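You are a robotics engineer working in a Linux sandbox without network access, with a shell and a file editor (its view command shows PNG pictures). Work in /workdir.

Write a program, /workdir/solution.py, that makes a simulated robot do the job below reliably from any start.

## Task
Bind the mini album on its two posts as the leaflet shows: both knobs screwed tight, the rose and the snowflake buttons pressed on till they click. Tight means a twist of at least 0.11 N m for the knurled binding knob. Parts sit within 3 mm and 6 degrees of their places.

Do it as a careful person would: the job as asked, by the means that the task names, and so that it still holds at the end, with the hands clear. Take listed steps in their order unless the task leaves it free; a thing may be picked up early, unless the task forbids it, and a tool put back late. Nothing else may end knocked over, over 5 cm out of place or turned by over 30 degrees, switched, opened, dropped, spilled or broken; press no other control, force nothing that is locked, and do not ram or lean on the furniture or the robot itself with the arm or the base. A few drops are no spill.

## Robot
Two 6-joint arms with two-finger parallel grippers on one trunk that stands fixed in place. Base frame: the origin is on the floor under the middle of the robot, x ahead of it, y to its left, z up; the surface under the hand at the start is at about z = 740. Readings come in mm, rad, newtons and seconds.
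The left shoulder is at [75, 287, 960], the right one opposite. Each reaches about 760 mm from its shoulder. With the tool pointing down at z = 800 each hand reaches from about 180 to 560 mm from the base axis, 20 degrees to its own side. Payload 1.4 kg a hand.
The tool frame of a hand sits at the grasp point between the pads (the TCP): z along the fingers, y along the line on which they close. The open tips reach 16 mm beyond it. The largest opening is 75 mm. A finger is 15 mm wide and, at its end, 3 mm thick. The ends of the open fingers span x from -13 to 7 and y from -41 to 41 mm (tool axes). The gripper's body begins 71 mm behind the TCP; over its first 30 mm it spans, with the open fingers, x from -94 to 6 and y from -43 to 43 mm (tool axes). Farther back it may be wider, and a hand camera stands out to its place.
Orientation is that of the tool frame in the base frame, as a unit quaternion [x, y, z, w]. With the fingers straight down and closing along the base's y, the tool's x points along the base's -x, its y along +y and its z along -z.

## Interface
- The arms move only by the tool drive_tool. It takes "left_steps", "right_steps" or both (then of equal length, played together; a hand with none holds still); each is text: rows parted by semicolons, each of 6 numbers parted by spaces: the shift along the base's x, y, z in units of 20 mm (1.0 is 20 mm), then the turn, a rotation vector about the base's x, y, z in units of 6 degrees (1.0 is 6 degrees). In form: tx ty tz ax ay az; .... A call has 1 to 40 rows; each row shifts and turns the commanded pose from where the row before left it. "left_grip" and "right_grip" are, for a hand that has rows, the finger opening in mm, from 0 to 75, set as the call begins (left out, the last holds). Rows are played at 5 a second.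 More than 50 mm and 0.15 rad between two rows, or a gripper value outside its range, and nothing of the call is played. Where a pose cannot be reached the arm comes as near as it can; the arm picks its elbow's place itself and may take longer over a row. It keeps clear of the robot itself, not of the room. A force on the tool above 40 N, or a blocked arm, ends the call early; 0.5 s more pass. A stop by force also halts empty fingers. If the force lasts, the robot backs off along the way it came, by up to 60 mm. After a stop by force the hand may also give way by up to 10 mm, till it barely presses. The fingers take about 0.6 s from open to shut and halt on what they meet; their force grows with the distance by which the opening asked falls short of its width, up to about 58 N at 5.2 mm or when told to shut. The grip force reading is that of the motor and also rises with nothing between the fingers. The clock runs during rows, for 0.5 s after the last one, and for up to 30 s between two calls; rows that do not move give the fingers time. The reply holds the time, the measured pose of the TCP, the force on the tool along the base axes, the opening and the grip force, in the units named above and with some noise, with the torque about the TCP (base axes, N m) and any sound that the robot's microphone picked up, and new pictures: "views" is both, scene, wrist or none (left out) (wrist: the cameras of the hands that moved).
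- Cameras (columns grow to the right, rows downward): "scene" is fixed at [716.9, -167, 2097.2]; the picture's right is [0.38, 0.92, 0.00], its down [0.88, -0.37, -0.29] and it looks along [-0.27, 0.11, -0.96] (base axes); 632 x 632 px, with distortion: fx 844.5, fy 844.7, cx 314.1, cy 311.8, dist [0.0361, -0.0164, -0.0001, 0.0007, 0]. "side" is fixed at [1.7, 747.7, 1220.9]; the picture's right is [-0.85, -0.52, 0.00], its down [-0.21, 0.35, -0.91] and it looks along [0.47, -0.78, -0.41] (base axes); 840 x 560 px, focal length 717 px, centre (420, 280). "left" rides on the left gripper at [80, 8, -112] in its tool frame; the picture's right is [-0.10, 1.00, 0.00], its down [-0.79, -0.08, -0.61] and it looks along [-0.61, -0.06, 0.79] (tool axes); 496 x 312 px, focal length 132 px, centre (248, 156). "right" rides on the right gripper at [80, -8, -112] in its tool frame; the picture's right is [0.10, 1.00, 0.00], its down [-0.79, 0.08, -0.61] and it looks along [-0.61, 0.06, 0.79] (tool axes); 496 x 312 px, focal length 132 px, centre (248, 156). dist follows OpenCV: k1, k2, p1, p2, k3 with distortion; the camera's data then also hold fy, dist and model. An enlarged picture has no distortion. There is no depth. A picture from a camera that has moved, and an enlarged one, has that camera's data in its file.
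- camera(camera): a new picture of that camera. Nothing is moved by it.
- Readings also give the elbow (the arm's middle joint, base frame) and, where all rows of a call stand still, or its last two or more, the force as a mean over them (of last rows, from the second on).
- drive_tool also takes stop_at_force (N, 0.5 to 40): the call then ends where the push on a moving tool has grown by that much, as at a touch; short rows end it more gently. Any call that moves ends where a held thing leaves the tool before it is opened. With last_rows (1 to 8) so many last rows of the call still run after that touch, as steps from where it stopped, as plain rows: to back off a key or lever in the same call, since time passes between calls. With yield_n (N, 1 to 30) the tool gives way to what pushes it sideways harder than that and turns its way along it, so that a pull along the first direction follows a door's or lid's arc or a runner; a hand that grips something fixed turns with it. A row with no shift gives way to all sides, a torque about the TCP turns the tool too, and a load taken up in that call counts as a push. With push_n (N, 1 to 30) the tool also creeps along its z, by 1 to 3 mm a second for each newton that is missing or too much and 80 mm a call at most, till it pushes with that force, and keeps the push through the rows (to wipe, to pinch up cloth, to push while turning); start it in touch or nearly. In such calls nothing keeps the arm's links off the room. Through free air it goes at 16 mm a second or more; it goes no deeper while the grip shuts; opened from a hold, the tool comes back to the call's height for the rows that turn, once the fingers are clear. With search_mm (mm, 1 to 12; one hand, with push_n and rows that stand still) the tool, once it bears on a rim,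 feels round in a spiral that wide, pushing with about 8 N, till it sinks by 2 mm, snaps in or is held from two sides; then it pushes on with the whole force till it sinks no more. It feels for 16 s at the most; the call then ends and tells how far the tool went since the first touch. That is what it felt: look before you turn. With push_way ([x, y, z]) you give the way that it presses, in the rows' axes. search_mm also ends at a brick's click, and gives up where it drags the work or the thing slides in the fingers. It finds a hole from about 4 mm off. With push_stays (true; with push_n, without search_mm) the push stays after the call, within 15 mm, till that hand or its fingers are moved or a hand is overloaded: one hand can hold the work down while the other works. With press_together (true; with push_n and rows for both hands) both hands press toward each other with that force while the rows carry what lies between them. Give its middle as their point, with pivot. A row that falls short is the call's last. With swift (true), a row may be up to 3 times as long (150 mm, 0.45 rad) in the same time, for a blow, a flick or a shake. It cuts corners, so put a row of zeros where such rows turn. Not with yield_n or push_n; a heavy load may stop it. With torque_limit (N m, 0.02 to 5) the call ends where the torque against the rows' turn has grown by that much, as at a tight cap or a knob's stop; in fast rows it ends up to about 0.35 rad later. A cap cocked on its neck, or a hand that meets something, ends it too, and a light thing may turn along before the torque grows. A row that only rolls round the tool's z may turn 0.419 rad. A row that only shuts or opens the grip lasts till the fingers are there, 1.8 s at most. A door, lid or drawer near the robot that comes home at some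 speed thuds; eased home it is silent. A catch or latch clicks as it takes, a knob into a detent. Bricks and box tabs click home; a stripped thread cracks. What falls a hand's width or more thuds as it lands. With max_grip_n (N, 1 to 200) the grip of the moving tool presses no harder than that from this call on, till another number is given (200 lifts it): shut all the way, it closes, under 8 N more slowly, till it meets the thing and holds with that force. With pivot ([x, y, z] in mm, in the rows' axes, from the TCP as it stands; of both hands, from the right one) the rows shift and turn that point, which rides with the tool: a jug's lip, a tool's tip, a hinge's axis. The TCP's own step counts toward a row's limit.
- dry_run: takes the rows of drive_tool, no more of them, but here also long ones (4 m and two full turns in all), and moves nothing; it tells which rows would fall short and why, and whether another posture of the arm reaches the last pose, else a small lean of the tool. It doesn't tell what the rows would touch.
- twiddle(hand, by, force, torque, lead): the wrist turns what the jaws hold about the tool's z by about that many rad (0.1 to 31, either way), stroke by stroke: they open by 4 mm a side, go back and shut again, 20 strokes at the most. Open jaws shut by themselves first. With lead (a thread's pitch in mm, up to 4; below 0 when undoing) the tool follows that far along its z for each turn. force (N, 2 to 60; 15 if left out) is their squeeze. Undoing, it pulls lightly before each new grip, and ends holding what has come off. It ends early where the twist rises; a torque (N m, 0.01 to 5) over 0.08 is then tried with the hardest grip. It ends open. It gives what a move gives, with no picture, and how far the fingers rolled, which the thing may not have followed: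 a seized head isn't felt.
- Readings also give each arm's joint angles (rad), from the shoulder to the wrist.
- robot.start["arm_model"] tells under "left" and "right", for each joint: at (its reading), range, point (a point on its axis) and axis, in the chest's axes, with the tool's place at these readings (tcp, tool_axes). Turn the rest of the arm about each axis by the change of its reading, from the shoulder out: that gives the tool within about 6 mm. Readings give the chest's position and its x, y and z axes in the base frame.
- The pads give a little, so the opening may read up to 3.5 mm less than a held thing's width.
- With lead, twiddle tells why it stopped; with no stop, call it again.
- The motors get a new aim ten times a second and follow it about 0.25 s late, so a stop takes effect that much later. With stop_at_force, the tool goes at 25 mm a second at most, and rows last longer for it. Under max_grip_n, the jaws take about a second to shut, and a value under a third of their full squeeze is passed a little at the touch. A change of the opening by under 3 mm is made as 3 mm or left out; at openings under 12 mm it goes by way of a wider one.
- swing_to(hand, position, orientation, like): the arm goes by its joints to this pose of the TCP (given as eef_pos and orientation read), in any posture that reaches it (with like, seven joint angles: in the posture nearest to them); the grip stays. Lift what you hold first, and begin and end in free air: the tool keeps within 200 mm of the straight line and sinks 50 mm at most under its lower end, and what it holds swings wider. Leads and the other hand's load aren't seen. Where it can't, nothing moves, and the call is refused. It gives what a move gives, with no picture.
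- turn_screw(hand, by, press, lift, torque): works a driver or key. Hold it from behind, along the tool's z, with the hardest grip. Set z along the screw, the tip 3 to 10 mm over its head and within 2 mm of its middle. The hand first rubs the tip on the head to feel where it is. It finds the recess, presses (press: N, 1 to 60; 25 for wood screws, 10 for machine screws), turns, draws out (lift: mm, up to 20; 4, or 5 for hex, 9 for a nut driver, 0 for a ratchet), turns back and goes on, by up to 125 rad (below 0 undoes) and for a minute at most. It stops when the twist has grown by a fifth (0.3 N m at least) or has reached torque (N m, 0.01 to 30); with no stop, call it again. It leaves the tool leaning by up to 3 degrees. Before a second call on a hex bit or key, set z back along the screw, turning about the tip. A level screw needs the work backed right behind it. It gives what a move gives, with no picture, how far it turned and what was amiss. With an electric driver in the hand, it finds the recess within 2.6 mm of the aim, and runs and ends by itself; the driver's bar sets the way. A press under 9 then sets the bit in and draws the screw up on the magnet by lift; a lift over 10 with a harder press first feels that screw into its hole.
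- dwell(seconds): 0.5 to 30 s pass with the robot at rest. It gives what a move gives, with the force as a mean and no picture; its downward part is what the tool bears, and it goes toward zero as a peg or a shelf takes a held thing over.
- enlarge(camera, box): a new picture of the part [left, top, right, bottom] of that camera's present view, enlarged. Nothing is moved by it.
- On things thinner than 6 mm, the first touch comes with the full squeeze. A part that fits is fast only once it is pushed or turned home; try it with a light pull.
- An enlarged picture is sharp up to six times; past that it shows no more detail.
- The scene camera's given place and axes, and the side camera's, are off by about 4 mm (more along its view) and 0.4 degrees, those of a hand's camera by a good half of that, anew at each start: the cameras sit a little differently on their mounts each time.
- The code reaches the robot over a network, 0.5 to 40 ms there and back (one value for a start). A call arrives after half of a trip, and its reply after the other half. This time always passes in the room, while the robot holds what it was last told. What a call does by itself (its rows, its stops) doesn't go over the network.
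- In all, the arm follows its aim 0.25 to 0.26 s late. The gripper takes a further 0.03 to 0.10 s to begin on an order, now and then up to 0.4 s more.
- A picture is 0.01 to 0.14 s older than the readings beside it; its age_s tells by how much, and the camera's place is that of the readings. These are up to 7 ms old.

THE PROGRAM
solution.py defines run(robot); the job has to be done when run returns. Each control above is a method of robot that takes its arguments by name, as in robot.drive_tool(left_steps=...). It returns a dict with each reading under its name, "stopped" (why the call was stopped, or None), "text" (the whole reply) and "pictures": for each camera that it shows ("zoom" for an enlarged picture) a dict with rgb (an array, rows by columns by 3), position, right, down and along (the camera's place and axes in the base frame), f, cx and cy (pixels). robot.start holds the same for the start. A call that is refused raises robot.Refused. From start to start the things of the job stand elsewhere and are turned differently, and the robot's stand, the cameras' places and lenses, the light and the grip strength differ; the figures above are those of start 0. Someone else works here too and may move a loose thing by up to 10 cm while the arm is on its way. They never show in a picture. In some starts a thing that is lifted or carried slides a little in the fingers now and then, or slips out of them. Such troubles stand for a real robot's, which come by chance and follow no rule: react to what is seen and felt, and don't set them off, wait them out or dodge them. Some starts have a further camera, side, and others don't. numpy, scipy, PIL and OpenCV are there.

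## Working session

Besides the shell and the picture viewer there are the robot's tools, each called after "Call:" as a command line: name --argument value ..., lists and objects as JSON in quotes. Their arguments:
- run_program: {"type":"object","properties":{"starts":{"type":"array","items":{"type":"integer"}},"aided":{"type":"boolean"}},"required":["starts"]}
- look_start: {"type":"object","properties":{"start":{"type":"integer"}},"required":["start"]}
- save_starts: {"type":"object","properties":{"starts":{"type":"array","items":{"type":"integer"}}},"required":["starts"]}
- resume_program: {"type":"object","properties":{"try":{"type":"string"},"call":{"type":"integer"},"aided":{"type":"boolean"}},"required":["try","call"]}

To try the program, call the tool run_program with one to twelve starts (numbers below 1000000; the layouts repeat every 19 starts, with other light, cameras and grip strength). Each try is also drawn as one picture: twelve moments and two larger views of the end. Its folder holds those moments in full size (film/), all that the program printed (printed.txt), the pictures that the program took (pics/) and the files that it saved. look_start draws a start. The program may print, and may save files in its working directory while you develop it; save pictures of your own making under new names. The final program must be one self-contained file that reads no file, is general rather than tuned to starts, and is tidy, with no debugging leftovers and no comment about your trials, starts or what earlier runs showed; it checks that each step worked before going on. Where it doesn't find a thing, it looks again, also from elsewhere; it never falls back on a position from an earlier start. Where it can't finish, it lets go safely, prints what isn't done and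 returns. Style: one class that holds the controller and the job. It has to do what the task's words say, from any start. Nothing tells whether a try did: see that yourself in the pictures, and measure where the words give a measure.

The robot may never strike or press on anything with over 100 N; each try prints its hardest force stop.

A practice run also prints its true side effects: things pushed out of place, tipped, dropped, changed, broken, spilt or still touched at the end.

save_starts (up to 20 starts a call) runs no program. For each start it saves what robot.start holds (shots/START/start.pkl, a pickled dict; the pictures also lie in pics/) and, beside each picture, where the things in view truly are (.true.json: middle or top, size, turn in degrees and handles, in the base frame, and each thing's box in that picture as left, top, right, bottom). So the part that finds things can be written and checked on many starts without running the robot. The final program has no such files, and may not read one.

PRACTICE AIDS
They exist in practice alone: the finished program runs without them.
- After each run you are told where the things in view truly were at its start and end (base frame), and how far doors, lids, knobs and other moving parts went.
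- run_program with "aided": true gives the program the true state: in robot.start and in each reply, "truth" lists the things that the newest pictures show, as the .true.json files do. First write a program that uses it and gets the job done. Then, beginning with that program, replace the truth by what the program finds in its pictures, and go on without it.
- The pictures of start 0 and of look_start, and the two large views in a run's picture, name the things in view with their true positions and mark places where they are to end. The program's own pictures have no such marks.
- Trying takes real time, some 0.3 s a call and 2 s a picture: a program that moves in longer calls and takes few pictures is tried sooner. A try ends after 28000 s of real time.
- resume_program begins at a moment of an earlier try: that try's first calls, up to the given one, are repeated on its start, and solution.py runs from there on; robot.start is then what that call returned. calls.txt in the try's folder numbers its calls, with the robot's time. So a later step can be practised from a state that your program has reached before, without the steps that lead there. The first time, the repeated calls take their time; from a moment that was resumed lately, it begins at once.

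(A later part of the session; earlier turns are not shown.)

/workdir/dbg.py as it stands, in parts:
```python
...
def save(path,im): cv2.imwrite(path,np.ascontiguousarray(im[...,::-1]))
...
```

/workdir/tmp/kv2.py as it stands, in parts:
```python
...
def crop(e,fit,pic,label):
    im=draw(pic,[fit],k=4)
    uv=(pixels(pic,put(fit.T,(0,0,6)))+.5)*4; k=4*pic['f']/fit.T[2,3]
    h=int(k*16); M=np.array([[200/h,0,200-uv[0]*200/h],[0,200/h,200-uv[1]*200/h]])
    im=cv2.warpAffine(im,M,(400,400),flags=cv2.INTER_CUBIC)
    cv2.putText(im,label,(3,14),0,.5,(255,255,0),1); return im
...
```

```bash
cd /workdir && sed -n 1,420p solution.py
```

```text
"""Binds the post-bound mini album: pages and spacers, cover, knobs, buttons and rose."""
from contextlib import suppress
from itertools import product
from types import SimpleNamespace

import cv2
import numpy as np
from scipy.spatial.transform import Rotation


# ---------------------------------------------------------------- rigid motions (mm, rad)


def rot(v):
    return cv2.Rodrigues(np.array(v, float))[0]


def rotvec(R):
    return Rotation.from_matrix(R).as_rotvec()


def frame(p=(0, 0, 0), R=None):
    T = np.eye(4)
    T[:3, 3] = p
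    if R is not None:
        T[:3, :3] = R
    return T


def turn(x=0.0, y=0.0, z=0.0):
    return frame(R=rot([x, y, z]))


def inv(T):
    return frame(-T[:3, :3].T @ T[:3, 3], T[:3, :3].T)


def put(T, points):
    return np.asarray(points, float) @ T[:3, :3].T + T[:3, 3]


def twist(x):
    return frame(x[:3], rot(x[3:]))


def untwist(T):
    return np.r_[T[:3, 3], rotvec(T[:3, :3])]


def gap(A, B):
    """Shift and turn, in the outer axes, that take pose A to pose B."""
    return np.r_[B[:3, 3] - A[:3, 3], rotvec(B[:3, :3] @ A[:3, :3].T)]


def moved(T, x):
    return frame(T[:3, 3] + x[:3], rot(x[3:]) @ T[:3, :3])


def raised(T, height):
    return frame((0, 0, height)) @ T


def heading(T):
    return np.arctan2(T[1, 0] - T[0, 1], T[0, 0] + T[1, 1])


def lying(x, y, z, yaw=0.0):
    return frame((x, y, z), rot([0, 0, yaw]))


def tilt(T):
    return np.arccos(np.clip(T[2, 2], -1, 1))


def skew(v):
    return np.array([[0, -v[2], v[1]], [v[2], 0, -v[0]], [-v[1], v[0], 0]])


def size(v):
    return float(np.linalg.norm(v))


# ---------------------------------------------------------------- pictures


def camera_pose(pic):
    axes = np.column_stack([pic['right'], pic['down'], pic['along']])
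    return frame(pic['position'], Rotation.from_matrix(axes).as_matrix())


def pixels(pic, points):
    """Where points given in the camera's frame lie in the picture's array."""
    depth = np.maximum(points[..., 2], 1e-3)
    x, y = points[..., 0] / depth, points[..., 1] / depth
    if pic.get('dist') is not None:
        k1, k2, p1, p2, k3 = pic['dist']
        r = np.minimum(x * x + y * y, 1.5)
        g = 1 + k1 * r + k2 * r * r + k3 * r ** 3
        x, y = x * g + 2 * p1 * x * y + p2 * (r + 2 * x * x), y * g + p1 * (r + 2 * y * y) + 2 * p2 * x * y
    return np.stack([pic['cx'] - .5 + pic['f'] * x, pic['cy'] - .5 + pic.get('fy', pic['f']) * y], -1)


def sample(image, uv):
    uv = uv.astype(np.float32)
    return cv2.remap(image, uv[..., 0], uv[..., 1], cv2.INTER_LINEAR, borderMode=cv2.BORDER_REPLICATE)


def in_picture(pic, uv, border=0):
    rows, cols = pic['rgb'].shape[:2]
    return ((uv > border) & (uv < np.array([cols, rows]) - 1 - border)).all(-1)


def shade(pic, solids, grow=2):
    """Mask of what convex solids (corner points in the camera's frame) hide."""
    mask = np.zeros(pic['rgb'].shape[:2], np.uint8)
    for corners in solids:
        front, back = corners[corners[:, 2] > 15][:, None], corners[corners[:, 2] <= 15]
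        cuts = front + (back - front) * (front[..., 2:] - 15) / (front[..., 2:] - back[:, 2:])
        if len(front):
            uv = np.rint(pixels(pic, np.vstack([front[:, 0], *cuts]))).astype(np.int32)
            cv2.fillConvexPoly(mask, cv2.convexHull(uv), 255)
    return cv2.dilate(mask, np.ones((2 * grow + 1,) * 2, np.uint8))


def block(x0, x1, y0, y1, z0, z1):
    return np.array([(x, y, z) for x in (x0, x1) for y in (y0, y1) for z in (z0, z1)], float)


def distance(points, T, box):
    """How far points are outside a box (its corners, in the frame T); below zero inside."""
    local = put(inv(T), points)
    beyond = np.maximum(box.min(0) - local, local - box.max(0))
    return np.linalg.norm(np.maximum(beyond, 0), axis=1) + np.minimum(beyond.max(1), 0)


def warmth(rgb):
    """High for gold, low for blue, whatever the brightness."""
    return np.log((rgb[..., 0] + np.float32(12)) / (rgb[..., 2] + np.float32(12)))


def patchiness(image, radius):
    """By how much a disc of this radius stands out from most of the ring around it."""
    inner = cv2.GaussianBlur(image, (0, 0), radius / 2.5)
    soft = cv2.GaussianBlur(image, (0, 0), radius / 5)
    around = [cv2.warpAffine(soft, np.array([[1, 0, x], [0, 1, y]]), image.shape[::-1], borderMode=cv2.BORDER_REPLICATE)
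              for x, y in ring(0, 0, 0, 1.7 * radius, 12)[:, :2]]
    return inner - np.sort(around, axis=0)[9]


# ---------------------------------------------------------------- edge models
# A model has one row for each point on an edge: its place (3), its tangent (3; the outside is to the right),
# how far the outline drops where the side faces the camera, a signed radius for the flank of an upright
# rod, the change of colour outwards (3; zeros stand for any change) and a weight.

ANY, LIGHTER, DARKER = (0, 0, 0), (.33, .33, .33), (-.33, -.33, -.33)
BLUER, YELLOWER = (-.7, 0, .7), (.7, 0, -.7)


def edge(a, b, drop=0, change=ANY, weight=1, step=2.5):
    a, b = np.array(a, float), np.array(b, float)
    count = max(2, int(size(b - a) / step))
    places = a + np.outer((np.arange(count) + .5) / count, b - a)
    return np.array([[*p, *(b - a) / size(b - a), drop, 0, *change, weight] for p in places])


def chain(corners, z, cut=1, **how):
    """Edges along a counter-clockwise line of corners, leaving out `cut` at each corner."""
    corners = np.array([(x, y, z) for x, y in corners], float)
    cuts = [cut * (b - a) / size(b - a) for a, b in zip(corners, corners[1:])]
    return np.vstack([edge(a + c, b - c, **how) for a, b, c in zip(corners, corners[1:], cuts)])


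def rectangle(x0, x1, y0, y1, z, **how):
    return chain([(x0, y0), (x1, y0), (x1, y1), (x0, y1), (x0, y0)], z, **how)


def ring(x, y, z, radius, count=16, drop=0, change=ANY, weight=1):
    angles = np.arange(count) * 2 * np.pi / count
    return np.array([[x + radius * c, y + radius * s, z, -s, c, 0, drop, 0, *change, weight]
                     for c, s in zip(np.cos(angles), np.sin(angles))])


def rod(x, y, z0, z1, radius, change=ANY, weight=1, step=2):
    return np.array([[x, y, z, 0, 0, 1, 0, side * radius, *change, weight]
                     for z in np.arange(z0, z1, step) for side in (1, -1)]).reshape(-1, 12)


def contour(model, eye):
    """Places, outward normals and tangents of a model's edges as seen from `eye`."""
    places, tangents, flank = model[:, :3].copy(), model[:, 3:6], model[:, 7] != 0
    sight = eye - places
    normals = np.where(flank[:, None], np.cross(tangents, sight) * model[:, 7:8], np.cross(tangents, (0, 0, 1)))
    normals /= np.linalg.norm(normals, axis=1)[:, None]
    places[:, 2] -= model[:, 6] * ((sight * normals).sum(1) > 0)
    return places + normals * np.abs(model[:, 7:8]), normals, tangents


def outline(pic, model, T):
    places, normals, tangents = contour(model, inv(T)[:3, 3])
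    uv = pixels(pic, put(T, places))
    t = pixels(pic, put(T, places + .1 * tangents)) - uv
    t /= np.linalg.norm(t, axis=1)[:, None] + 1e-12
    n = np.c_[t[:, 1], -t[:, 0]]
    n *= np.sign(((pixels(pic, put(T, places + .1 * normals)) - uv) * n).sum(1))[:, None]
    return places, uv, n, t


def edges_near(image, model, uv, n, t, reach):
    """Offsets and strengths of the picture's edges along each model point's normal."""
    s = np.arange(-reach - 2, reach + 2.01, .5)
    line = uv[:, None] + s[None, :, None] * n[:, None]
    profile = sum(sample(image, line + k * t[:, None]) for k in (-1, 0, 1)) / 3
    slope = (profile[:, 4:] - profile[:, :-4]) / 2
    change = model[:, 8:11]
    m = np.where(change.any(1)[:, None], np.einsum('nsc,nc->ns', slope, change), np.linalg.norm(slope, axis=2) / 1.7)
    before, here, after = m[:, :-2], m[:, 1:-1], m[:, 2:]
    peak = (here >= before) & (here > after) & (here > 2)
    offsets = s[3:-3] + .25 * (before - after) / np.minimum(before - 2 * here + after, -1e-6)
    return offsets, np.where(peak, here, 0)


def fit_edges(pic, model, T, prior=None, reaches=(8, 5, 3, 2, 2), hidden=None, mean=None, slack=1):
    """Refines the pose T (in the camera's frame) of an edge model; `prior` is the information on `mean`."""
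    image = cv2.GaussianBlur(pic['rgb'].astype(np.float32), (0, 0), .6)
    prior = np.diag([1e-3] * 3 + [10] * 3) if prior is None else prior
    mean, each = T if mean is None else mean, np.arange(len(model))
    for reach in reaches:
        places, uv, n, t = outline(pic, model, T)
        offsets, strength = edges_near(image, model, uv, n, t, reach)
        visible = in_picture(pic, uv, 3)
        if hidden is not None:
            visible &= sample(hidden, uv[:, None])[:, 0] == 0
        J = np.stack([((pixels(pic, put(T @ twist(e * h), places)) - uv) * n).sum(1) / h
                      for e, h in zip(np.eye(6), [.01] * 3 + [1e-4] * 3)], 1)
        scale, x, x0 = max(.45, reach / 4), np.zeros(6), untwist(inv(T) @ mean)
        for _ in range(6):
            d = offsets - (J @ x)[:, None]
            best = np.argmax(np.sqrt(strength) / (1 + (d / (2 * scale)) ** 2), 1)
            r, m = d[each, best], strength[each, best]
            w = visible * model[:, 11] * m / (m + 6) / (1 + (r / scale) ** 2) ** 2 / (2 * scale) ** 2
            info = (J.T * w) @ J
            x = x + np.linalg.solve(info + prior, (J.T * w) @ r + prior @ (x0 - x))
        T = T @ twist(x)
    good = visible & (m > 0) & (np.abs(r) < slack)
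    return SimpleNamespace(T=T, info=info, share=good.sum() / max(visible.sum(), 1), score=float(w.sum()),
                           uv=uv, n=n, r=r, J=J, visible=visible, good=good)


def best_fit(pic, model, T, shifts, **how):
    """The best of several fits that start from T shifted in its own axes."""
    return max((fit_edges(pic, model, T @ frame(shift), **how) for shift in shifts),
               key=lambda fit: fit.score * fit.share)


def rectify(pic, T, half, step):
    """Picture places of a square grid in the plane z = 0 of T (in the camera's frame)."""
    x, y = np.meshgrid(*[np.arange(-half, half + 1e-6, step)] * 2, indexing='ij')
    return pixels(pic, put(T, np.stack([x, y, 0 * x], -1)))


def edge_field(image, visible=1):
    """The direction of a picture's edges, as vectors at twice their angle that are about one long on a clear edge."""
    image = cv2.GaussianBlur(image, (0, 0), .8)
    gx, gy = cv2.Sobel(image, -1, 0, 1) / 8, cv2.Sobel(image, -1, 1, 0) / 8
    field = np.dstack([(gx * gx - gy * gy).sum(2), 2 * (gx * gy).sum(2)])
    field *= (visible / ((gx * gx + gy * gy).sum(2) + 60))[..., None]
    return cv2.GaussianBlur(field, (0, 0), .8)


def flattened(model, eye, z):
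    """The places and normals of a model's edges as they seem from `eye` to lie at the height z, and their weights."""
    model = model[model[:, 7] == 0]
    places, normals, _ = contour(model, eye)
    return eye + (places - eye) * ((z - eye[2]) / (places[:, 2] - eye[2]))[:, None], normals, model[:, 11]


def edge_template(places, normals, weights, yaw, radius):
    """What edge_field shows of a turned model, given in cells."""
    cells = np.rint((places @ rot([0, 0, yaw]).T)[:, :2] + radius).astype(int)
    angle = 2 * (np.arctan2(normals[:, 1], normals[:, 0]) + yaw)
    template = np.zeros((2 * radius + 1,) * 2 + (2,), np.float32)
    np.add.at(template, tuple(cells.T), np.c_[np.cos(angle), np.sin(angle)] * weights[:, None] / weights.sum())
    return template


def search_edges(pic, model, T, z, span, yaws, step=1.0, hidden=None):
    """Best match of a model shifted by up to `span` and turned by `yaws` in its own level plane."""
    places, normals, weights = flattened(model, inv(T)[:3, 3], z)
    radius, span = int(np.linalg.norm(places[:, :2], axis=1).max() / step) + 3, int(np.ceil(span / step))
    uv = rectify(pic, T @ frame((0, 0, z)), (radius + span) * step, step)
    visible = in_picture(pic, uv)
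    if hidden is not None:
        visible &= sample(hidden, uv) == 0
    field, best = edge_field(sample(pic['rgb'].astype(np.float32), uv), visible), (-9, T)
    for yaw in yaws:
        score = cv2.matchTemplate(field, edge_template(places / step, normals, weights, yaw, radius), cv2.TM_CCORR)
        i, j = np.unravel_index(score.argmax(), score.shape)
        if score[i, j] > best[0]:
            best = (score[i, j], T @ lying((i - span) * step, (j - span) * step, 0, yaw))
    return best


def peaks(score, apart, count):
    """The cells of the highest scores that lie at least so far apart."""
    score, cells = score.astype(np.float32), []
    for _ in range(count):
        cells.append(np.unravel_index(score.argmax(), score.shape))
        cv2.circle(score, tuple(map(int, cells[-1][::-1])), apart, -9, -1)
    return cells


# ---------------------------------------------------------------- the things of the job
# Each part's frame has its origin under its middle, x towards the bound edge and y along it.

TABLE, RAILS = 740.0, 752.0
SHEETS = ['purple', 'spacer', 'teal', 'spacer', 'white', 'spacer', 'red', 'spacer', 'green', 'spacer', 'cover']
POSTS = np.array([(20.5, 36, 45), (20.5, -36, 45)])
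LEDGE = 36.7  # where the posts' thread ends in a small step
TABS = {'purple': -40, 'teal': -20, 'white': 0, 'red': 20, 'green': 40}
HOLES = {'spacer': 0, 'cover': 17, **dict.fromkeys(TABS, 17)}
COVER = frame((3.5, 0, 33.8))  # the front cover's place in the jig's frame
# The round parts in their order, each with the tip of its post or stud in the front cover's frame.
SEATS = [('knob', (17, 36, 11.2)), ('knob', (17, -36, 11.2)),
         ('rose', (-7, 0, 7)), ('button', (-13, 37, 7)), ('button', (-13, -37, 7))]
ROUND = {'knob': (9, 11.3), 'button': (7.9, 8), 'rose': (12, 12)}
PITCH = .8
TIGHT = (.22, .15)  # N m, to tighten a knob and to check it; it needs .11
# The patch of colour that marks a round part: its radius and height, and whether it is gold (1) or blue (-1).
PATCHES = {'knob': (9, 5, 1), 'button': (7.5, 3, -1), 'rose': (2.8, 11.5, 1)}
# How a sheet may lie other than thought: higher by so much, and tilted about its x and its y.
SLANTS = [(0, 0, 0), (-12, 0, 0), (7, 0, 0), (-5, .11, 0), (-5, -.11, 0), (-5, 0, .22), (-5, 0, -.22),
          (3, 0, .14), (3, 0, -.14)]
# How the colour changes from a sheet's face to whatever lies beside it.
FACES = {'purple': (0, .7, -.7), 'teal': (.8, -.4, -.4), 'white': DARKER, 'red': (-.7, .7, 0), 'green': (.7, -.7, 0),
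         'cover': YELLOWER}
# Colours against the table's, as the logarithms of red over green, of blue over green, and of green.
TINTS = {'purple': (.2, .6, -.6), 'teal': (-.7, .1, -.05), 'white': (-.03, .03, .25), 'red': (.75, .15, -.8),
         'green': (-.4, -.28, -.27), 'cover': (-.12, .44, -.66), 'jig': (-.1, .4, -.66), 'spacer': (.26, -.28, -.55),
         'knob': (.14, -.66, -.33), 'button': (-.12, .085, .03), 'rose': (.01, -.05, -.34)}
SPREADS = {'knob': (.15, .3, .3), 'button': (.075, .09, .35), 'rose': (.06, .1, .25)}
# The circles that a round part shows from above, each as its height and its radius.
RIMS = {'knob': [(0, 9), (11, 9)], 'button': [(0, 7.9), (8, 7.9)], 'rose': [(5, 11), (7, 9), (9, 7), (11, 5)]}
# The score from which a match counts at all, and the one that makes it sure.
SCORES = {'jig': (.85, 1.05), **dict.fromkeys(TABS, (.82, 1.02)), 'white': (.98, 1.2), 'cover': (1, 1.2),
          'spacer': (1.05, 1.25), 'knob': (.17, .3), 'button': (.13, .22), 'rose': (.25, .34)}
LEAFLET = frame((140, 0, -12)) @ turn(y=.3), block(0, 90, -210, 210, 0, 300)  # a box around it, in the jig's frame
AREA = np.array([(170, 790), (-480, 480)])  # where things are looked for, in x and in y


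def jig_model(stack=0.0):
    rows = [rectangle(-49.6, 49.6, -79.5, 79.5, -1.2, cut=4, drop=10.1, change=BLUER, weight=.4)]
    for s in (1, -1):
        bracket = s * np.array([(31.5, 40), (37.03, 40), (37.03, 63.53), (-37.03, 63.53), (-37.03, 40), (-31.5, 40)])
        rows += [chain(bracket, 3, cut=.7, drop=3, change=LIGHTER, step=2),
                 edge((30.45 * s, -38 * s, 2.5), (30.45 * s, 38 * s, 2.5), change=YELLOWER),
                 rod(20.5, 36 * s, stack + 6, 37, 2.2, change=BLUER, weight=.4),
                 ring(0, 71.9 * s, -.1, 3.1, change=YELLOWER)]
    return np.vstack(rows)


def sheet_model(kind):
    if kind == 'spacer':
        return np.vstack([rectangle(-8, 8, -55, 55, 4, cut=2, drop=drop, step=2, weight=.6) for drop in (0, 4)]
                         + [ring(0, y, 4, 2.82, weight=1.5) for y in (36, -36)])
    face = FACES[kind]
    rim = np.vstack([rectangle(-25, 25, -55, 55, 2.5, cut=4, drop=2.5, weight=.5),
                     rectangle(-25, 25, -55, 55, 2.5, cut=4, change=face)])
    holes = [ring(17, y, 2.5, 2.85, change=np.negative(face), weight=1.5) for y in (36, -36)]
    if kind == 'cover':
        return np.vstack([rim, *holes])
    y = TABS[kind]
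    rim = rim[(rim[:, 0] > -24) | (np.abs(rim[:, 1] - y) > 11)]
    tab = edge((-32, y + 7, 2.5), (-32, y - 7, 2.5), change=face, step=2)
    pad = rectangle(-21, 5, -44, 44, 6.5, change=ANY if kind == 'white' else DARKER, weight=.6)
    return np.vstack([rim, tab, pad, *holes])


def round_model(kind):
    """The edges of a round part that a camera on its -x side sees."""
    radius, height = ROUND[kind]
    change = BLUER if kind == 'knob' else ANY
    foot = ring(0, 0, 0, radius, 64, change=change)
    rows = [foot[foot[:, 0] < -1]]
    if kind == 'rose':
        tip = ring(0, 0, 13.9, 1.6, 20, change=BLUER)
        rows += [tip[tip[:, 0] > 0], *(rod(0, 0, z, z + 1, 1.75 + .55 * (13.9 - z), BLUER) for z in (11.5, 12.2, 12.9))]
    elif kind == 'knob':
        dome = ring(0, 0, 12.3, 8.5, 48, change=change, weight=.3)
        rows += [dome[dome[:, 0] > 3], rod(0, 0, .5, height, radius, change, step=1)]
    else:
        rows += [ring(0, 0, height, radius, 48), rod(0, 0, .5, height, radius, step=1)]
    return np.vstack(rows)


def find_patch(pic, part, T, span, hidden):
    """The contrast and the place, near T in the camera's frame, of the patch of colour that marks a round part."""
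    radius, height, sign = PATCHES[part.kind]
    image = sign * warmth(pic['rgb'])
    if on_album(part) and part.kind != 'knob':  # on the dark cover it is told by its brightness
        radius, height, image = ROUND[part.kind][0], 5, np.log(pic['rgb'][..., 1] + np.float32(12))
    uv = rectify(pic, T @ frame((0, 0, height)), span, .5)
    score = sample(patchiness(image, radius * pic['f'] / T[2, 3]) * (hidden == 0), uv)
    return score.max(), T @ frame((*np.array(np.unravel_index(score.argmax(), score.shape)) / 2 - span, 0))


def top_model():
    """The front cover on the posts, with its studs."""
    rows = [rectangle(-25, 25, -55, 55, 2.4, cut=4, change=YELLOWER)]
    rows += [rod(x, y, 3.4, 6.3, 1.9, BLUER, 1.5, .7) for _, (x, y, _) in SEATS[2:]]
    rows += [rod(17, y, 4, 9.5, 2.15, BLUER, .7, 1) for y in (36, -36)]
    return np.vstack(rows)


def finger_model(width):
    """Outline of both fingertips in the tool's frame."""
    half, rows = width / 2 + .1, []
    corners = np.array([(-22.5, 0, -2), (-6.7, 0, 16), (4.4, 0, 16), (4.4, 2.7, 16), (4.4, 6.3, -4)]) + (0, half, 0)
    for a, b in zip(corners, corners[1:]):
        cut = (b - a) / size(b - a) / 2
        rows += [edge(a + cut, b - cut, change=LIGHTER, step=1),
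```

```bash
cd /workdir && cat > tmp/endcrop.py <<'E'
import glob, sys, numpy as np
from PIL import Image, ImageDraw
import cv2
tiles=[]
for s in range(212,224):
    d=f'runs/047_start{s}'
    pics=sorted(glob.glob(d+'/pics/*.png'), key=lambda p:int(p.split('/')[-1].split('_')[0]))
    f=sorted(glob.glob(d+'/film/*.png'))[-1]
    im=np.array(Image.open(f).convert('RGB')).astype(np.float32)
    b=np.log((im[...,2]+12)/(im[...,0]+12)); b=cv2.GaussianBlur(b,(0,0),8)
    h,w=b.shape
    m=np.zeros_like(b); m[int(h*.35):int(h*.75),int(w*.2):int(w*.75)]=1
    i,j=np.unravel_index((b*m).argmax(),b.shape)
    t=Image.fromarray(im.astype(np.uint8)).crop((j-65,i-50,j+65,i+50)).resize((390,300),Image.BICUBIC)
    ImageDraw.Draw(t).text((4,4),str(s),fill=(255,0,0))
    tiles.append(t)
M=Image.new('RGB',(390*4,900))
for k,t in enumerate(tiles): M.paste(t,(390*(k%4),300*(k//4)))
M.save('tmp/ends047.png')
E
python tmp/endcrop.py
```

```text
(no output)
```

View /workdir/tmp/ends047.png

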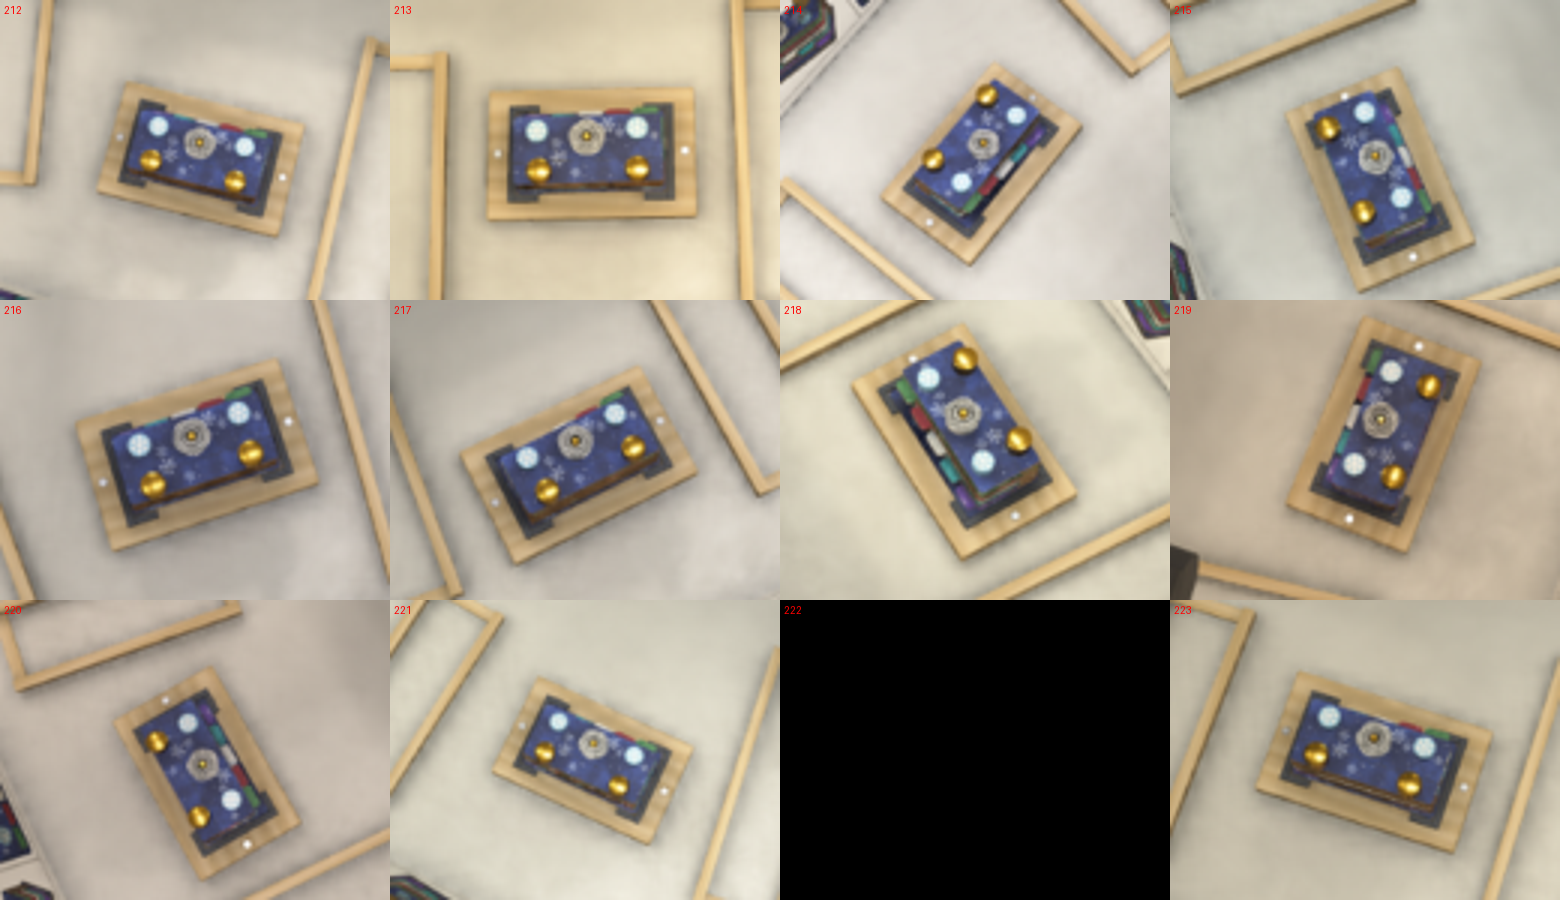

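```bash
cd /workdir && sed -n 420,830p solution.py
```

```text
        rows += [edge(a + cut, b - cut, change=LIGHTER, step=1),
                 edge((b - cut) * (1, -1, 1), (a + cut) * (1, -1, 1), change=LIGHTER, step=1)]
    return np.vstack(rows)


# A finger in two convex pieces, from its inner face outwards.
FINGER = [np.array([(x, y, z) for z, back, front, thick in slices for x in (back, front) for y in (0, thick)])
          for slices in (((16, -6.7, 4.4, 2.7), (-8, -28, 5, 7.5)), ((-8, -28, 5, 7.5), (-72, -85, 7, 32)))]
FINGER_CORNER = np.array([4.4, 0, 16])


# ---------------------------------------------------------------- finding things in the top view


def new_view(rgb, eye):
    """A top view, with its edges and its colours against the table's."""
    table = np.median(rgb[120:380, 200:760][rgb[120:380, 200:760].any(2)], 0)
    tint = np.log((cv2.GaussianBlur(rgb, (0, 0), .7) + 12) / (table + 12)).astype(np.float32)
    tint[..., ::2] -= tint[..., 1:2]
    return SimpleNamespace(rgb=rgb, eye=eye, tint=tint[..., (0, 2, 1)], edges=edge_field(rgb))


def at_height(view, image, z):
    """An image of the top view's kind, with each cell showing what is over it at the height z."""
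    scale = (view.eye[2] - RAILS) / (view.eye[2] - z)
    warp = np.c_[np.eye(2) * scale, (view.eye[:2] - AREA[:, 0])[::-1] * (1 - scale)]
    return cv2.warpAffine(image, warp, image.shape[1::-1], flags=cv2.INTER_LINEAR | cv2.WARP_INVERSE_MAP)


def find_flat(view, kind, yaws, count):
    """The scores and places of the best matches for the jig or a kind of sheet, told by outline and colour."""
    model = jig_model() if kind == 'jig' else sheet_model(kind)
    spread = (.07, .07, .13) if kind == 'white' else (.16, .16, .25)
    likeness = np.exp(-(((view.tint - TINTS[kind]) / spread) ** 2).sum(2) / 2).astype(np.float32)
    radius = int(np.linalg.norm(model[:, :2], axis=1).max()) + (25 if kind == 'jig' else 9)
    field = np.pad(at_height(view, np.dstack([view.edges, likeness]), RAILS + 2), [(radius, radius)] * 2 + [(0, 0)])
    grid = np.mgrid[-radius:radius + 1, -radius:radius + 1]
    half = {'jig': (30, 57), 'spacer': (8, 55)}.get(kind, (25, 55))
    score, best = np.zeros((2, *likeness.shape), np.float32)
    for yaw in yaws:
        x, y = np.einsum('ji,jmn->imn', rot([0, 0, yaw])[:2, :2], grid)
        beyond = np.maximum(np.abs(x) - half[0], np.abs(y) - half[1])
        face = (beyond < -1) & ((x > 7) | (np.abs(y) > 46) | (kind not in TABS))
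        around = (beyond > 2) & (beyond < 8)
        edges = flattened(model, put(inv(lying(*AREA.mean(1), RAILS, yaw)), view.eye), 2)
        template = np.dstack([edge_template(*edges, yaw, radius),
                              face / face.sum() - around / around.sum()]).astype(np.float32)
        match = cv2.matchTemplate(field, template, cv2.TM_CCORR)
        best[match > score], score = yaw, np.maximum(score, match)
    return [(score[cell], lying(*AREA[:, 0] + cell, RAILS, best[cell])) for cell in peaks(score, 30, count)]


def find_round(view, kind, count):
    """The same for a kind of round part, told by its rims, its colour and the bare ground around it."""
    radius, height = ROUND[kind]
    bare = np.float32((np.abs(view.tint) < (.09, .1, .7)).all(2) & (np.linalg.norm(view.edges, axis=2) < .3))
    reach = np.hypot(*np.mgrid[-26:27, -26:27]) - radius
    around = ((reach > 4) & (reach < 12)).astype(np.float32)
    alone = np.minimum(cv2.filter2D(at_height(view, bare, TABLE + height / 2), -1, around / around.sum()) * 1.6, 1)
    arcs = 0
    for z, r in RIMS[kind]:
        field = np.pad(at_height(view, view.edges, TABLE + z), ((13, 13), (13, 13), (0, 0)))
        templates = [edge_template(a[:, :3], a[:, :3], a[:, 11], 0, 13) for a in np.split(ring(0, 0, 0, r, 48), 6)]
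        arcs += np.array([cv2.matchTemplate(field, template, cv2.TM_CCORR) for template in templates])
    rim = np.maximum(arcs / len(RIMS[kind]), 0).prod(0) ** (1 / 6)
    tint = cv2.GaussianBlur(at_height(view, view.tint, TABLE + height * .6), (0, 0), radius / 2)
    hue = np.linalg.norm((tint - TINTS[kind]) / SPREADS[kind], axis=2)
    score = rim * np.exp(-hue ** 4) * alone
    return [(score[cell], frame((*AREA[:, 0] + cell, TABLE))) for cell in peaks(score, 25, count)]


def best_apart(matches, count):
    """The best of these scored places, leaving out those that stand for the same thing as a better one."""
    kept = []
    for score, T in sorted(matches, key=lambda match: -match[0]):
        kept += [(score, T)] * all(size((T - other)[:2, 3]) > 28 for _, other in kept)
    return kept[:count]


# ---------------------------------------------------------------- the arms

JOINTS = [0, 1, 3, 4, 5, 6]
FRICTION = np.array([6, 14, 11, 11, 8, 8]) / 1000
STIFFNESS = np.array([80, 80, 80, 10, 10, 10]) * 1000  # N mm a radian
PLAY = np.array([2.7, 1.4, 1.1, .4, 1.2, .3]) / 1000
# Doubt about what the readings hide: the stand, joint zeros, sag, play, the tool's seat, and a local rest.
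DOUBT = np.r_[[15] * 3, [.008] * 3, [.05] * 6, [.02] * 6, [.001] * 6, [1.5] * 3, [.004] * 3, .5, .5, .6, [.0015] * 3]
# Shifts of the aim, one for each try at a hole, against errors that looking doesn't show.
TRIALS = [(0, 0), (0, 0), (0, 1), (0, -1), (0, 0), (1, 0), (-1, 0), (0, 2), (0, -2),
          (1, 1), (-1, -1), (1, -1), (-1, 1)] * 2
ROUND_TRIALS = [(0, 0), (0, 0), (-1, 0), (1, 0), (-1, -1), (-1, 1), (-2, 0), (0, 0), (0, -1), (0, 1), (2, 0), (-3, 0)]
FINGERS_DOWN = np.diag([-1., 1, -1, 1])
CLEAR = 840.0  # the height at which the fingertips travel; they sag on the way
# Places out of the scene camera's way for the left hand, as x, y, z and heading; the right one's are mirrored.
ASIDE = [(150, 490, 980, .9), (230, 250, 1020, 0), (40, 500, 1000, 1.3)]
OVERVIEWS = [(340, 0), (480, .25)]  # x and forward lean of a hand that looks over the table
CALIBRATION_VIEWS = [(-20, 30, 75, 20, 0), (-45, 40, 70, 0, 15), (0, 30, 62, 30, -15), (-10, 0, 70, 10, -5),
                     (-10, 0, 110, 25, 20)]


def grip_pose(side, alpha, beta=0.0, at=(0, 0, -4)):
    """The tool in a part's frame, closing along x and leant by alpha to its camera's side and by beta backwards.

    The fingers' lowest corners are as deep as `at`, and their faces are centred on it.
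    """
    lean = turn(y=-beta) @ turn(x=-alpha * side) @ turn(z=-side * np.pi / 2) @ FINGERS_DOWN
    return frame(np.add(at, (0, side * (7.5 - 8.6 * alpha), 0))) @ lean @ frame(-FINGER_CORNER)


def round_grip(side, alpha):
    """The tool in the frame of a round part, with the fingertips level with its foot and the camera on its -x side."""
    return turn(z=side * np.pi / 2) @ grip_pose(side, alpha, at=(0, 0, 0))


def sheet_grip(part, side, alpha, beta, stack):
    """A grip across a sheet, or None if what lies under it, or the stack, is in the way.

    Leant far back, the hand takes a page between its near edge and its pad, with the far finger on the page.
    `release` is the height of the holes at which the near finger comes down on what lies below.
    """
    spacer, sine = part.kind == 'spacer', np.sin(beta)
    by_pad = beta > .15 and part.kind in TABS
    near = -8 if spacer else -32 if part.kind == 'white' else -25
    far, top = (8, 4) if spacer else (5, 6.5) if by_pad else (25, 2.5)
    width = (far - near) * np.cos(beta) + top * sine
    room = top + part.pose[2, 3] - part.floor - (width + 5) * sine
    overlap = min(room, 4 if by_pad else top + (4 if beta < .06 and part.kind in TABS else 1.5))
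    drop = overlap - top + width * sine
    release = stack + max(drop + (4 if spacer else -4 if stack > 3 else 0), 1.5)
    if overlap < min(3, top) - .5 or release > POSTS[0, 2] - 5:
        return None
    at = (far + overlap * np.tan(beta) - width / 2 * np.cos(beta), {'teal': 4, 'red': -4}.get(part.kind, 0),
          top - overlap - width / 2 * sine)
    return SimpleNamespace(pose=grip_pose(side, alpha, beta, at), width=width, release=release, by_pad=by_pad,
                           press=2.5 if by_pad or overlap == room else 0,
                           approach=frame(np.array([-np.tan(beta), 0, 1]) * (drop + 7 * sine + 14)))


def new_part(kind, pose, floor=TABLE):
    if kind in ROUND:
        radius, height = ROUND[kind]
        solids = [np.vstack([ring(0, 0, z, radius + .5)[:, :3] for z in (0, height + 2)])]
    elif kind == 'spacer':
        solids = [block(-8, 8, -55, 55, 0, 4)]
    else:
        solids = [block(-25, 25, -55, 55, 0, 2.5), block(-21, 5, -44, 44, 0, 6.5)]
        if kind in TABS:
            solids.append(block(-32, -25, TABS[kind] - 9.5, TABS[kind] + 9.5, 0, 2.5))
    return SimpleNamespace(kind=kind, pose=pose, floor=floor, solids=solids)


def on_album(part):
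    return part.pose[2, 3] > RAILS + 20


class Stuck(Exception):
    """The job can't go on."""


class Blocked(Stuck):
    """An arm hasn't got to where it was sent."""

    def __init__(self, arm):
        super().__init__(f'the {arm.name} arm is blocked')
        self.arm = arm


class Lost(Exception):
    """A part isn't where it was thought to be; an argument is a guess at where it is."""


class AlbumBinder:
    """Controller and job. The world frame is the base frame as the scene camera sees it."""

    def __init__(self, robot):
        self.robot = robot
        self.reading, self.scene = robot.start, robot.start['pictures']['scene']
        self.left, self.right = self.new_arm('left', 1), self.new_arm('right', -1)
        self.jig, self.stack, self.snaps = None, 2.5, 0
        self.todo = SHEETS + [kind for kind, _ in SEATS]
        self.loose, self.fitted, self.racks, self.tried, self.missed = [], [], [], [], []

    # ------------------------------------------------------------ kinematics

    def new_arm(self, name, side):
        start = self.robot.start
        model, chest = start['arm_model'][name], frame(start['chest position'])
        axes = np.array(model['axis'])[JOINTS]
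        tool_axes = Rotation.from_matrix(np.array(model['tool_axes']).T).as_matrix()
        arm = SimpleNamespace(
            name=name, side=side, zero=np.array(model['at'])[JOINTS], range=np.array(model['range'])[JOINTS],
            points=put(chest, np.array(model['point'])[JOINTS]), axes=axes / np.linalg.norm(axes, axis=1)[:, None],
            home=chest @ frame(model['tcp'], tool_axes), play=np.zeros(6), way=np.zeros(6), grip=75.0,
            held=None, part=None,
            hidden=np.r_[np.zeros(18), -PLAY, np.zeros(12)], doubt=np.diag(DOUBT ** 2), looked_from=None,
            lag=np.c_[np.zeros(6), FRICTION, np.zeros(6)], lag_doubt=np.array([np.diag([.008, .002, .008]) ** 2] * 6))
        arm.range[2, 0] = .3  # a straight elbow can't be steered
        arm.q, arm.command = arm.zero.copy(), arm.home.copy()
        arm.picture = start['pictures'][name]
        arm.mount = inv(arm.home) @ camera_pose(arm.picture)
        return arm

    @staticmethod
    def linkage(arm, q):
        """Tool pose that the motors read at q, its Jacobian, and the lever of the hand's weight on each joint."""
        R, t, axes, points = np.eye(3), np.zeros(3), np.zeros((6, 3)), np.zeros((6, 3))
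        for i in range(6):
            axes[i], points[i] = R @ arm.axes[i], R @ arm.points[i] + t
            R = R @ rot(arm.axes[i] * (q[i] - arm.zero[i]))
            t = points[i] - R @ arm.points[i]
        T = frame(t, R) @ arm.home
        lever = np.cross(axes, put(T, (-44, 0, -140)) - points)[:, 2] / 400
        return T, np.vstack([np.cross(axes, T[:3, 3] - points).T, axes.T]), lever

    def true_tool(self, arm, q, play):
        """Where the tool truly is at motor angles q, with the Jacobians by q and by the hidden errors."""
        stand, zero, sag, slack, seat, rest = arm.hidden.reshape(6, 6)
        lever = self.linkage(arm, q)[2]
        T, J, _ = self.linkage(arm, q + zero + sag * lever + slack * play)
        swing = T[:3, 3] - arm.points[0]
        T = moved(T @ twist(seat + rest), np.r_[stand[:3] + np.cross(stand[3:], swing), stand[3:]])
        by_stand, by_seat = np.eye(6), np.kron(np.eye(2), T[:3, :3])
        by_stand[:3, 3:] = -skew(swing)
        return T, J, np.hstack([by_stand, J, J * lever, J * play, by_seat, by_seat])

    def tool(self, arm):
        return self.true_tool(arm, arm.q, arm.play)[0]

    def solve(self, arm, target, q, play):
        """Motor angles near q that take the tool as near to a true pose as it gets, and the miss in mm."""
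        weight, (low, high) = np.array([1, 1, 1, 200, 200, 200.]), arm.range.T + [[.03], [-.03]]
        for _ in range(40):
            T, J, _ = self.true_tool(arm, q, play)
            error, J = gap(T, target) * weight, J * weight[:, None]
            for _ in range(2):
                step = np.linalg.solve(J.T @ J + (4 + 3 * size(error)) * np.eye(6), J.T @ error)
                J[:, (q <= low) & (step < 0) | (q >= high) & (step > 0)] = 0
            if size(error) < .02 or size(step) < 1e-5:
                break
            q = np.clip(q + step / max(1, np.abs(step).max() / .4), low, high)
        return q, size(error)

    def elbow(self, arm, *poses):
        """The least bend of the elbow over these poses; zero if one is out of reach or has the camera at the trunk."""
        q = np.array([np.arctan2(300 - arm.side * poses[0][1, 3], poses[0][0, 3] - 60), .8, 1.3, .9, 1.4, -1.])
        bends = []
        for T in poses:
            q, miss = self.solve(arm, T, q, np.zeros(6))
            camera = (self.linkage(arm, q)[0] @ arm.mount)[:3, 3]
            if miss > .5 or camera[0] < 205 and camera[2] < 880:
                return 0
            bends.append(q[2])
        return min(bends)

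    def note(self, reply):
        """Takes in a reply: the motor angles that best suit both the joint and the pose readings."""
        self.reading = reply
        self.snaps += any(sound in str(reply.get('heard')) for sound in ('snap', 'click'))
        weight = np.array([5, 5, 5, 1000, 1000, 1000.])
        for arm in (self.left, self.right):
            q = self.read(arm, 'joint angles')[JOINTS]
            T, J, _ = self.linkage(arm, q)
            J = J * weight[:, None]
            q += np.linalg.solve(J.T @ J + 1e6 * np.eye(6), J.T @ (weight * gap(T, self.read_pose(arm))))
            arm.play = np.clip(arm.play + np.where(np.abs(q - arm.q) > .001, q - arm.q, 0) / .0027, -1, 1)
            arm.q = q
        return reply

    def read(self, arm, what):
        return np.array(self.reading[f'{arm.name}_{what}'])

    def read_pose(self, arm):
        return frame(self.read(arm, 'eef_pos'), Rotation.from_quat(self.read(arm, 'orientation')).as_matrix())

    # ------------------------------------------------------------ motion

    def send(self, arm, commands, grip=None, **options):
        """Plays commanded motor angles, five a second; None stands still."""
        rows, last = [], arm.command
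        for q in commands:
            T = last if q is None else self.linkage(arm, q)[0]
            step = gap(last, T)
            count = int(max(size(step[:3]) / 48, size(step[3:]) / .145) / (3 if options.get('swift') else 1)) + 1
            rows += [np.r_[step[:3] / 20, np.degrees(step[3:]) / 6] / count] * count
            last = T
        if grip is not None:
            arm.grip = options[arm.name + '_grip'] = float(np.clip(grip, 0, 75))
        for first in range(0, len(rows), 40):
            options[arm.name + '_steps'] = ';'.join(' '.join(f'{v:.6f}' for v in row) for row in rows[first:first + 40])
            reply = self.note(self.robot.drive_tool(**options))
            if reply['stopped']:
                arm.command = self.read_pose(arm)
                return reply['stopped']
            if 'out of reach' in reply['text']:
                self.start_afresh(arm)
                raise Blocked(arm)
        arm.command = last
        return None

    def start_afresh(self, arm):
        """Rows count from the commanded pose; after a call that was cut short, this makes that pose known again."""
        arm.command = self.read_pose(arm)
        with suppress(self.robot.Refused):
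            self.note(self.robot.swing_to(hand=arm.name, position=self.read(arm, 'eef_pos').tolist(),
                                          orientation=self.read(arm, 'orientation').tolist(),
                                          like=self.read(arm, 'joint angles').tolist()))

    def lead(self, arm, q, way):
        """How far the command must lie ahead of q, against friction and weight, when the joints move that way."""
        return (arm.lag * np.c_[np.ones(6), way, self.linkage(arm, q)[2]]).sum(1)

    def learn_lag(self, arm, command, way):
        """Learns from how far the joints have stayed behind, unless that is so far that something holds them."""
        _, J, lever = self.linkage(arm, arm.q)
        features, scatter = np.c_[np.ones(6), way, lever], np.linalg.norm(np.linalg.pinv(J)[:, :3], axis=1)
        surprise = command - arm.q - (arm.lag * features).sum(1)
        usual = .025 + 2 * scatter + 3 * np.sqrt(np.einsum('ji,jik,jk->j', features, arm.lag_doubt, features))
        if (np.abs(surprise) > usual + arm.lag[:, 1] * (way == 0)).any():
            return
        for j in np.flatnonzero(np.abs(way) == 1):
            f, P = features[j], arm.lag_doubt[j] + np.diag([.0007 ** 2, 0, 0])
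            gain = P @ f / (f @ P @ f + .003 ** 2 + scatter[j] ** 2)
            arm.lag[j] += gain * np.clip(surprise[j], -.012, .012)
            arm.lag_doubt[j] = P - np.outer(gain, f @ P)

    def follow(self, arm, poses, grip=None, free=True, wait=False, **options):
        """Leads the tool through true poses, one each fifth of a second; with `wait`, once the fingers have moved."""
        q, way, went = arm.q, arm.way, np.zeros(6)
        commands = [None] * wait
        for T in poses:
            ahead = self.solve(arm, T, q, way)[0]
            way = np.clip(way + (ahead - q) / .004, -1, 1)
            went = np.where(went * (ahead - q) < 0, 0, went) + ahead - q
            q = ahead
            commands.append(q + self.lead(arm, q, way))
        stopped = self.send(arm, commands + commands[-1:], grip, **options)
        arm.way = way
        if free:
            if stopped or size((self.tool(arm) - poses[-1])[:3, 3]) > 35:
                self.start_afresh(arm)
                raise self.loss(arm, arm.part.kind) if arm.part and 'left the tool' in str(stopped) else Blocked(arm)
            self.learn_lag(arm, commands[-1], np.where(np.abs(went) > .025, way, 0))
        return stopped

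    def glide(self, arm, *targets, speed=200, **options):
        """Straight moves through the targets, eased at both ends, that give the shoulder a wide berth."""
        corners = [self.tool(arm), *targets]
        legs = [gap(a, b) for a, b in zip(corners, corners[1:])]
        ends = np.cumsum([0] + [max(size(leg[:3]), 250 * size(leg[3:]), 1e-3) for leg in legs])
        berth = min(200, *(size(T[:2, 3] - arm.points[0, :2]) for T in corners))
        count = int(ends[-1] / speed * 5 * 1.4) + 4
        poses = []
        for t in np.arange(1, count + 1) / count:
            s = ends[-1] * t * t * (3 - 2 * t)
            i = min(np.searchsorted(ends, s, 'right'), len(legs)) - 1
            T = moved(corners[i], legs[i] * (s - ends[i]) / (ends[i + 1] - ends[i]))
            away = (T[:3, 3] - arm.points[0]) * (1, 1, 0)
            poses.append(frame(away * max(0, berth / size(away) - 1)) @ T)
        return self.follow(arm, poses, **options)

    def hold_still(self, arm, rows=1, **options):
        return self.send(arm, [None] * rows, **options)

    def pressing(self, arm, point, forces):
        """Commands under which a point of the resting tool presses straight down with these forces."""
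        arm.way = np.zeros(6)
        T, J, _ = self.true_tool(arm, arm.q, arm.play)
        give = (J[:3] - skew(T[:3, :3] @ point) @ J[3:])[2] / STIFFNESS
        return arm.q + self.lead(arm, arm.q, arm.way) - np.outer(forces, give)

    def unload(self, arm, force=0):
        """Commands the arm to where it is, so that it presses on nothing, or only down with its fingertips."""
        self.send(arm, self.pressing(arm, FINGER_CORNER, [force, force]))

    def swing_onto(self, arm, point, goal, joints):
        """Motor angles that take `point` (a pose in the tool's frame) to the goal when only these joints move.

        The shoulder alone answers for the height, two more joints for the place, a fourth for the heading.
        """
        q, play = arm.q.copy(), arm.play.copy()
        play[1], rows = 1, {1: [2], 3: [0, 1, 2], 4: [0, 1, 2, 5]}[len(joints)]
        for _ in range(3):
            T, J, _ = self.true_tool(arm, q, play)
            J[:3] -= skew(T[:3, :3] @ point[:3, 3]) @ J[3:]
            miss = gap(T @ point, goal)
            q[joints] += np.linalg.solve(J[rows][:, joints], miss[rows])
        return q, miss, J

    def aim(self, arm, point, goal, spread=0, height=6, tolerance=.55):
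        """Sets the wrist so that lowering the shoulder alone takes `point` onto the goal; gives the miss that is left.

        The joints stick and slip by a millimetre or so; those that are off are backed off and eased in again.
        """
        posture = self.solve(arm, raised(goal, height) @ inv(point), arm.q, arm.play)[0]
        trim, count = np.zeros(6), np.zeros(6)
        for attempt in range(9):
            miss = self.swing_onto(arm, point, goal, [1])[1]
            above = (self.tool(arm) @ point)[2, 3] - goal[2, 3]
            error = max(size(miss[:2]), spread * abs(miss[5]))
            if error < tolerance + .07 * attempt and 1.5 < above < height + 5 or error > 6 and attempt > 2:
                break
            q, _, J = self.swing_onto(arm, point, goal, [1, 3, 4, 5] if spread else [1, 3, 4])
            q[1] += height / J[2, 1]
            effect = np.abs(q - arm.q) * (np.linalg.norm(J[:2] - np.outer(J[:2, 1], J[2]) / J[2, 1], axis=0)
                                          + spread * np.abs(J[5]))
            moving = effect > min(.6 * tolerance, .99 * effect.max())
            moving[1] = not 3 < above < height + 4
            way = np.where(J[2] > 0, -1, 1) * moving
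            still = np.clip(arm.q, posture - .008, posture + .008)
            q = np.where(moving, q - (way - arm.play) * arm.hidden[18:24], still)
            command, back = q + self.lead(arm, q, way) + trim * moving, way * (2 * arm.lag[:, 1] + .014)
```

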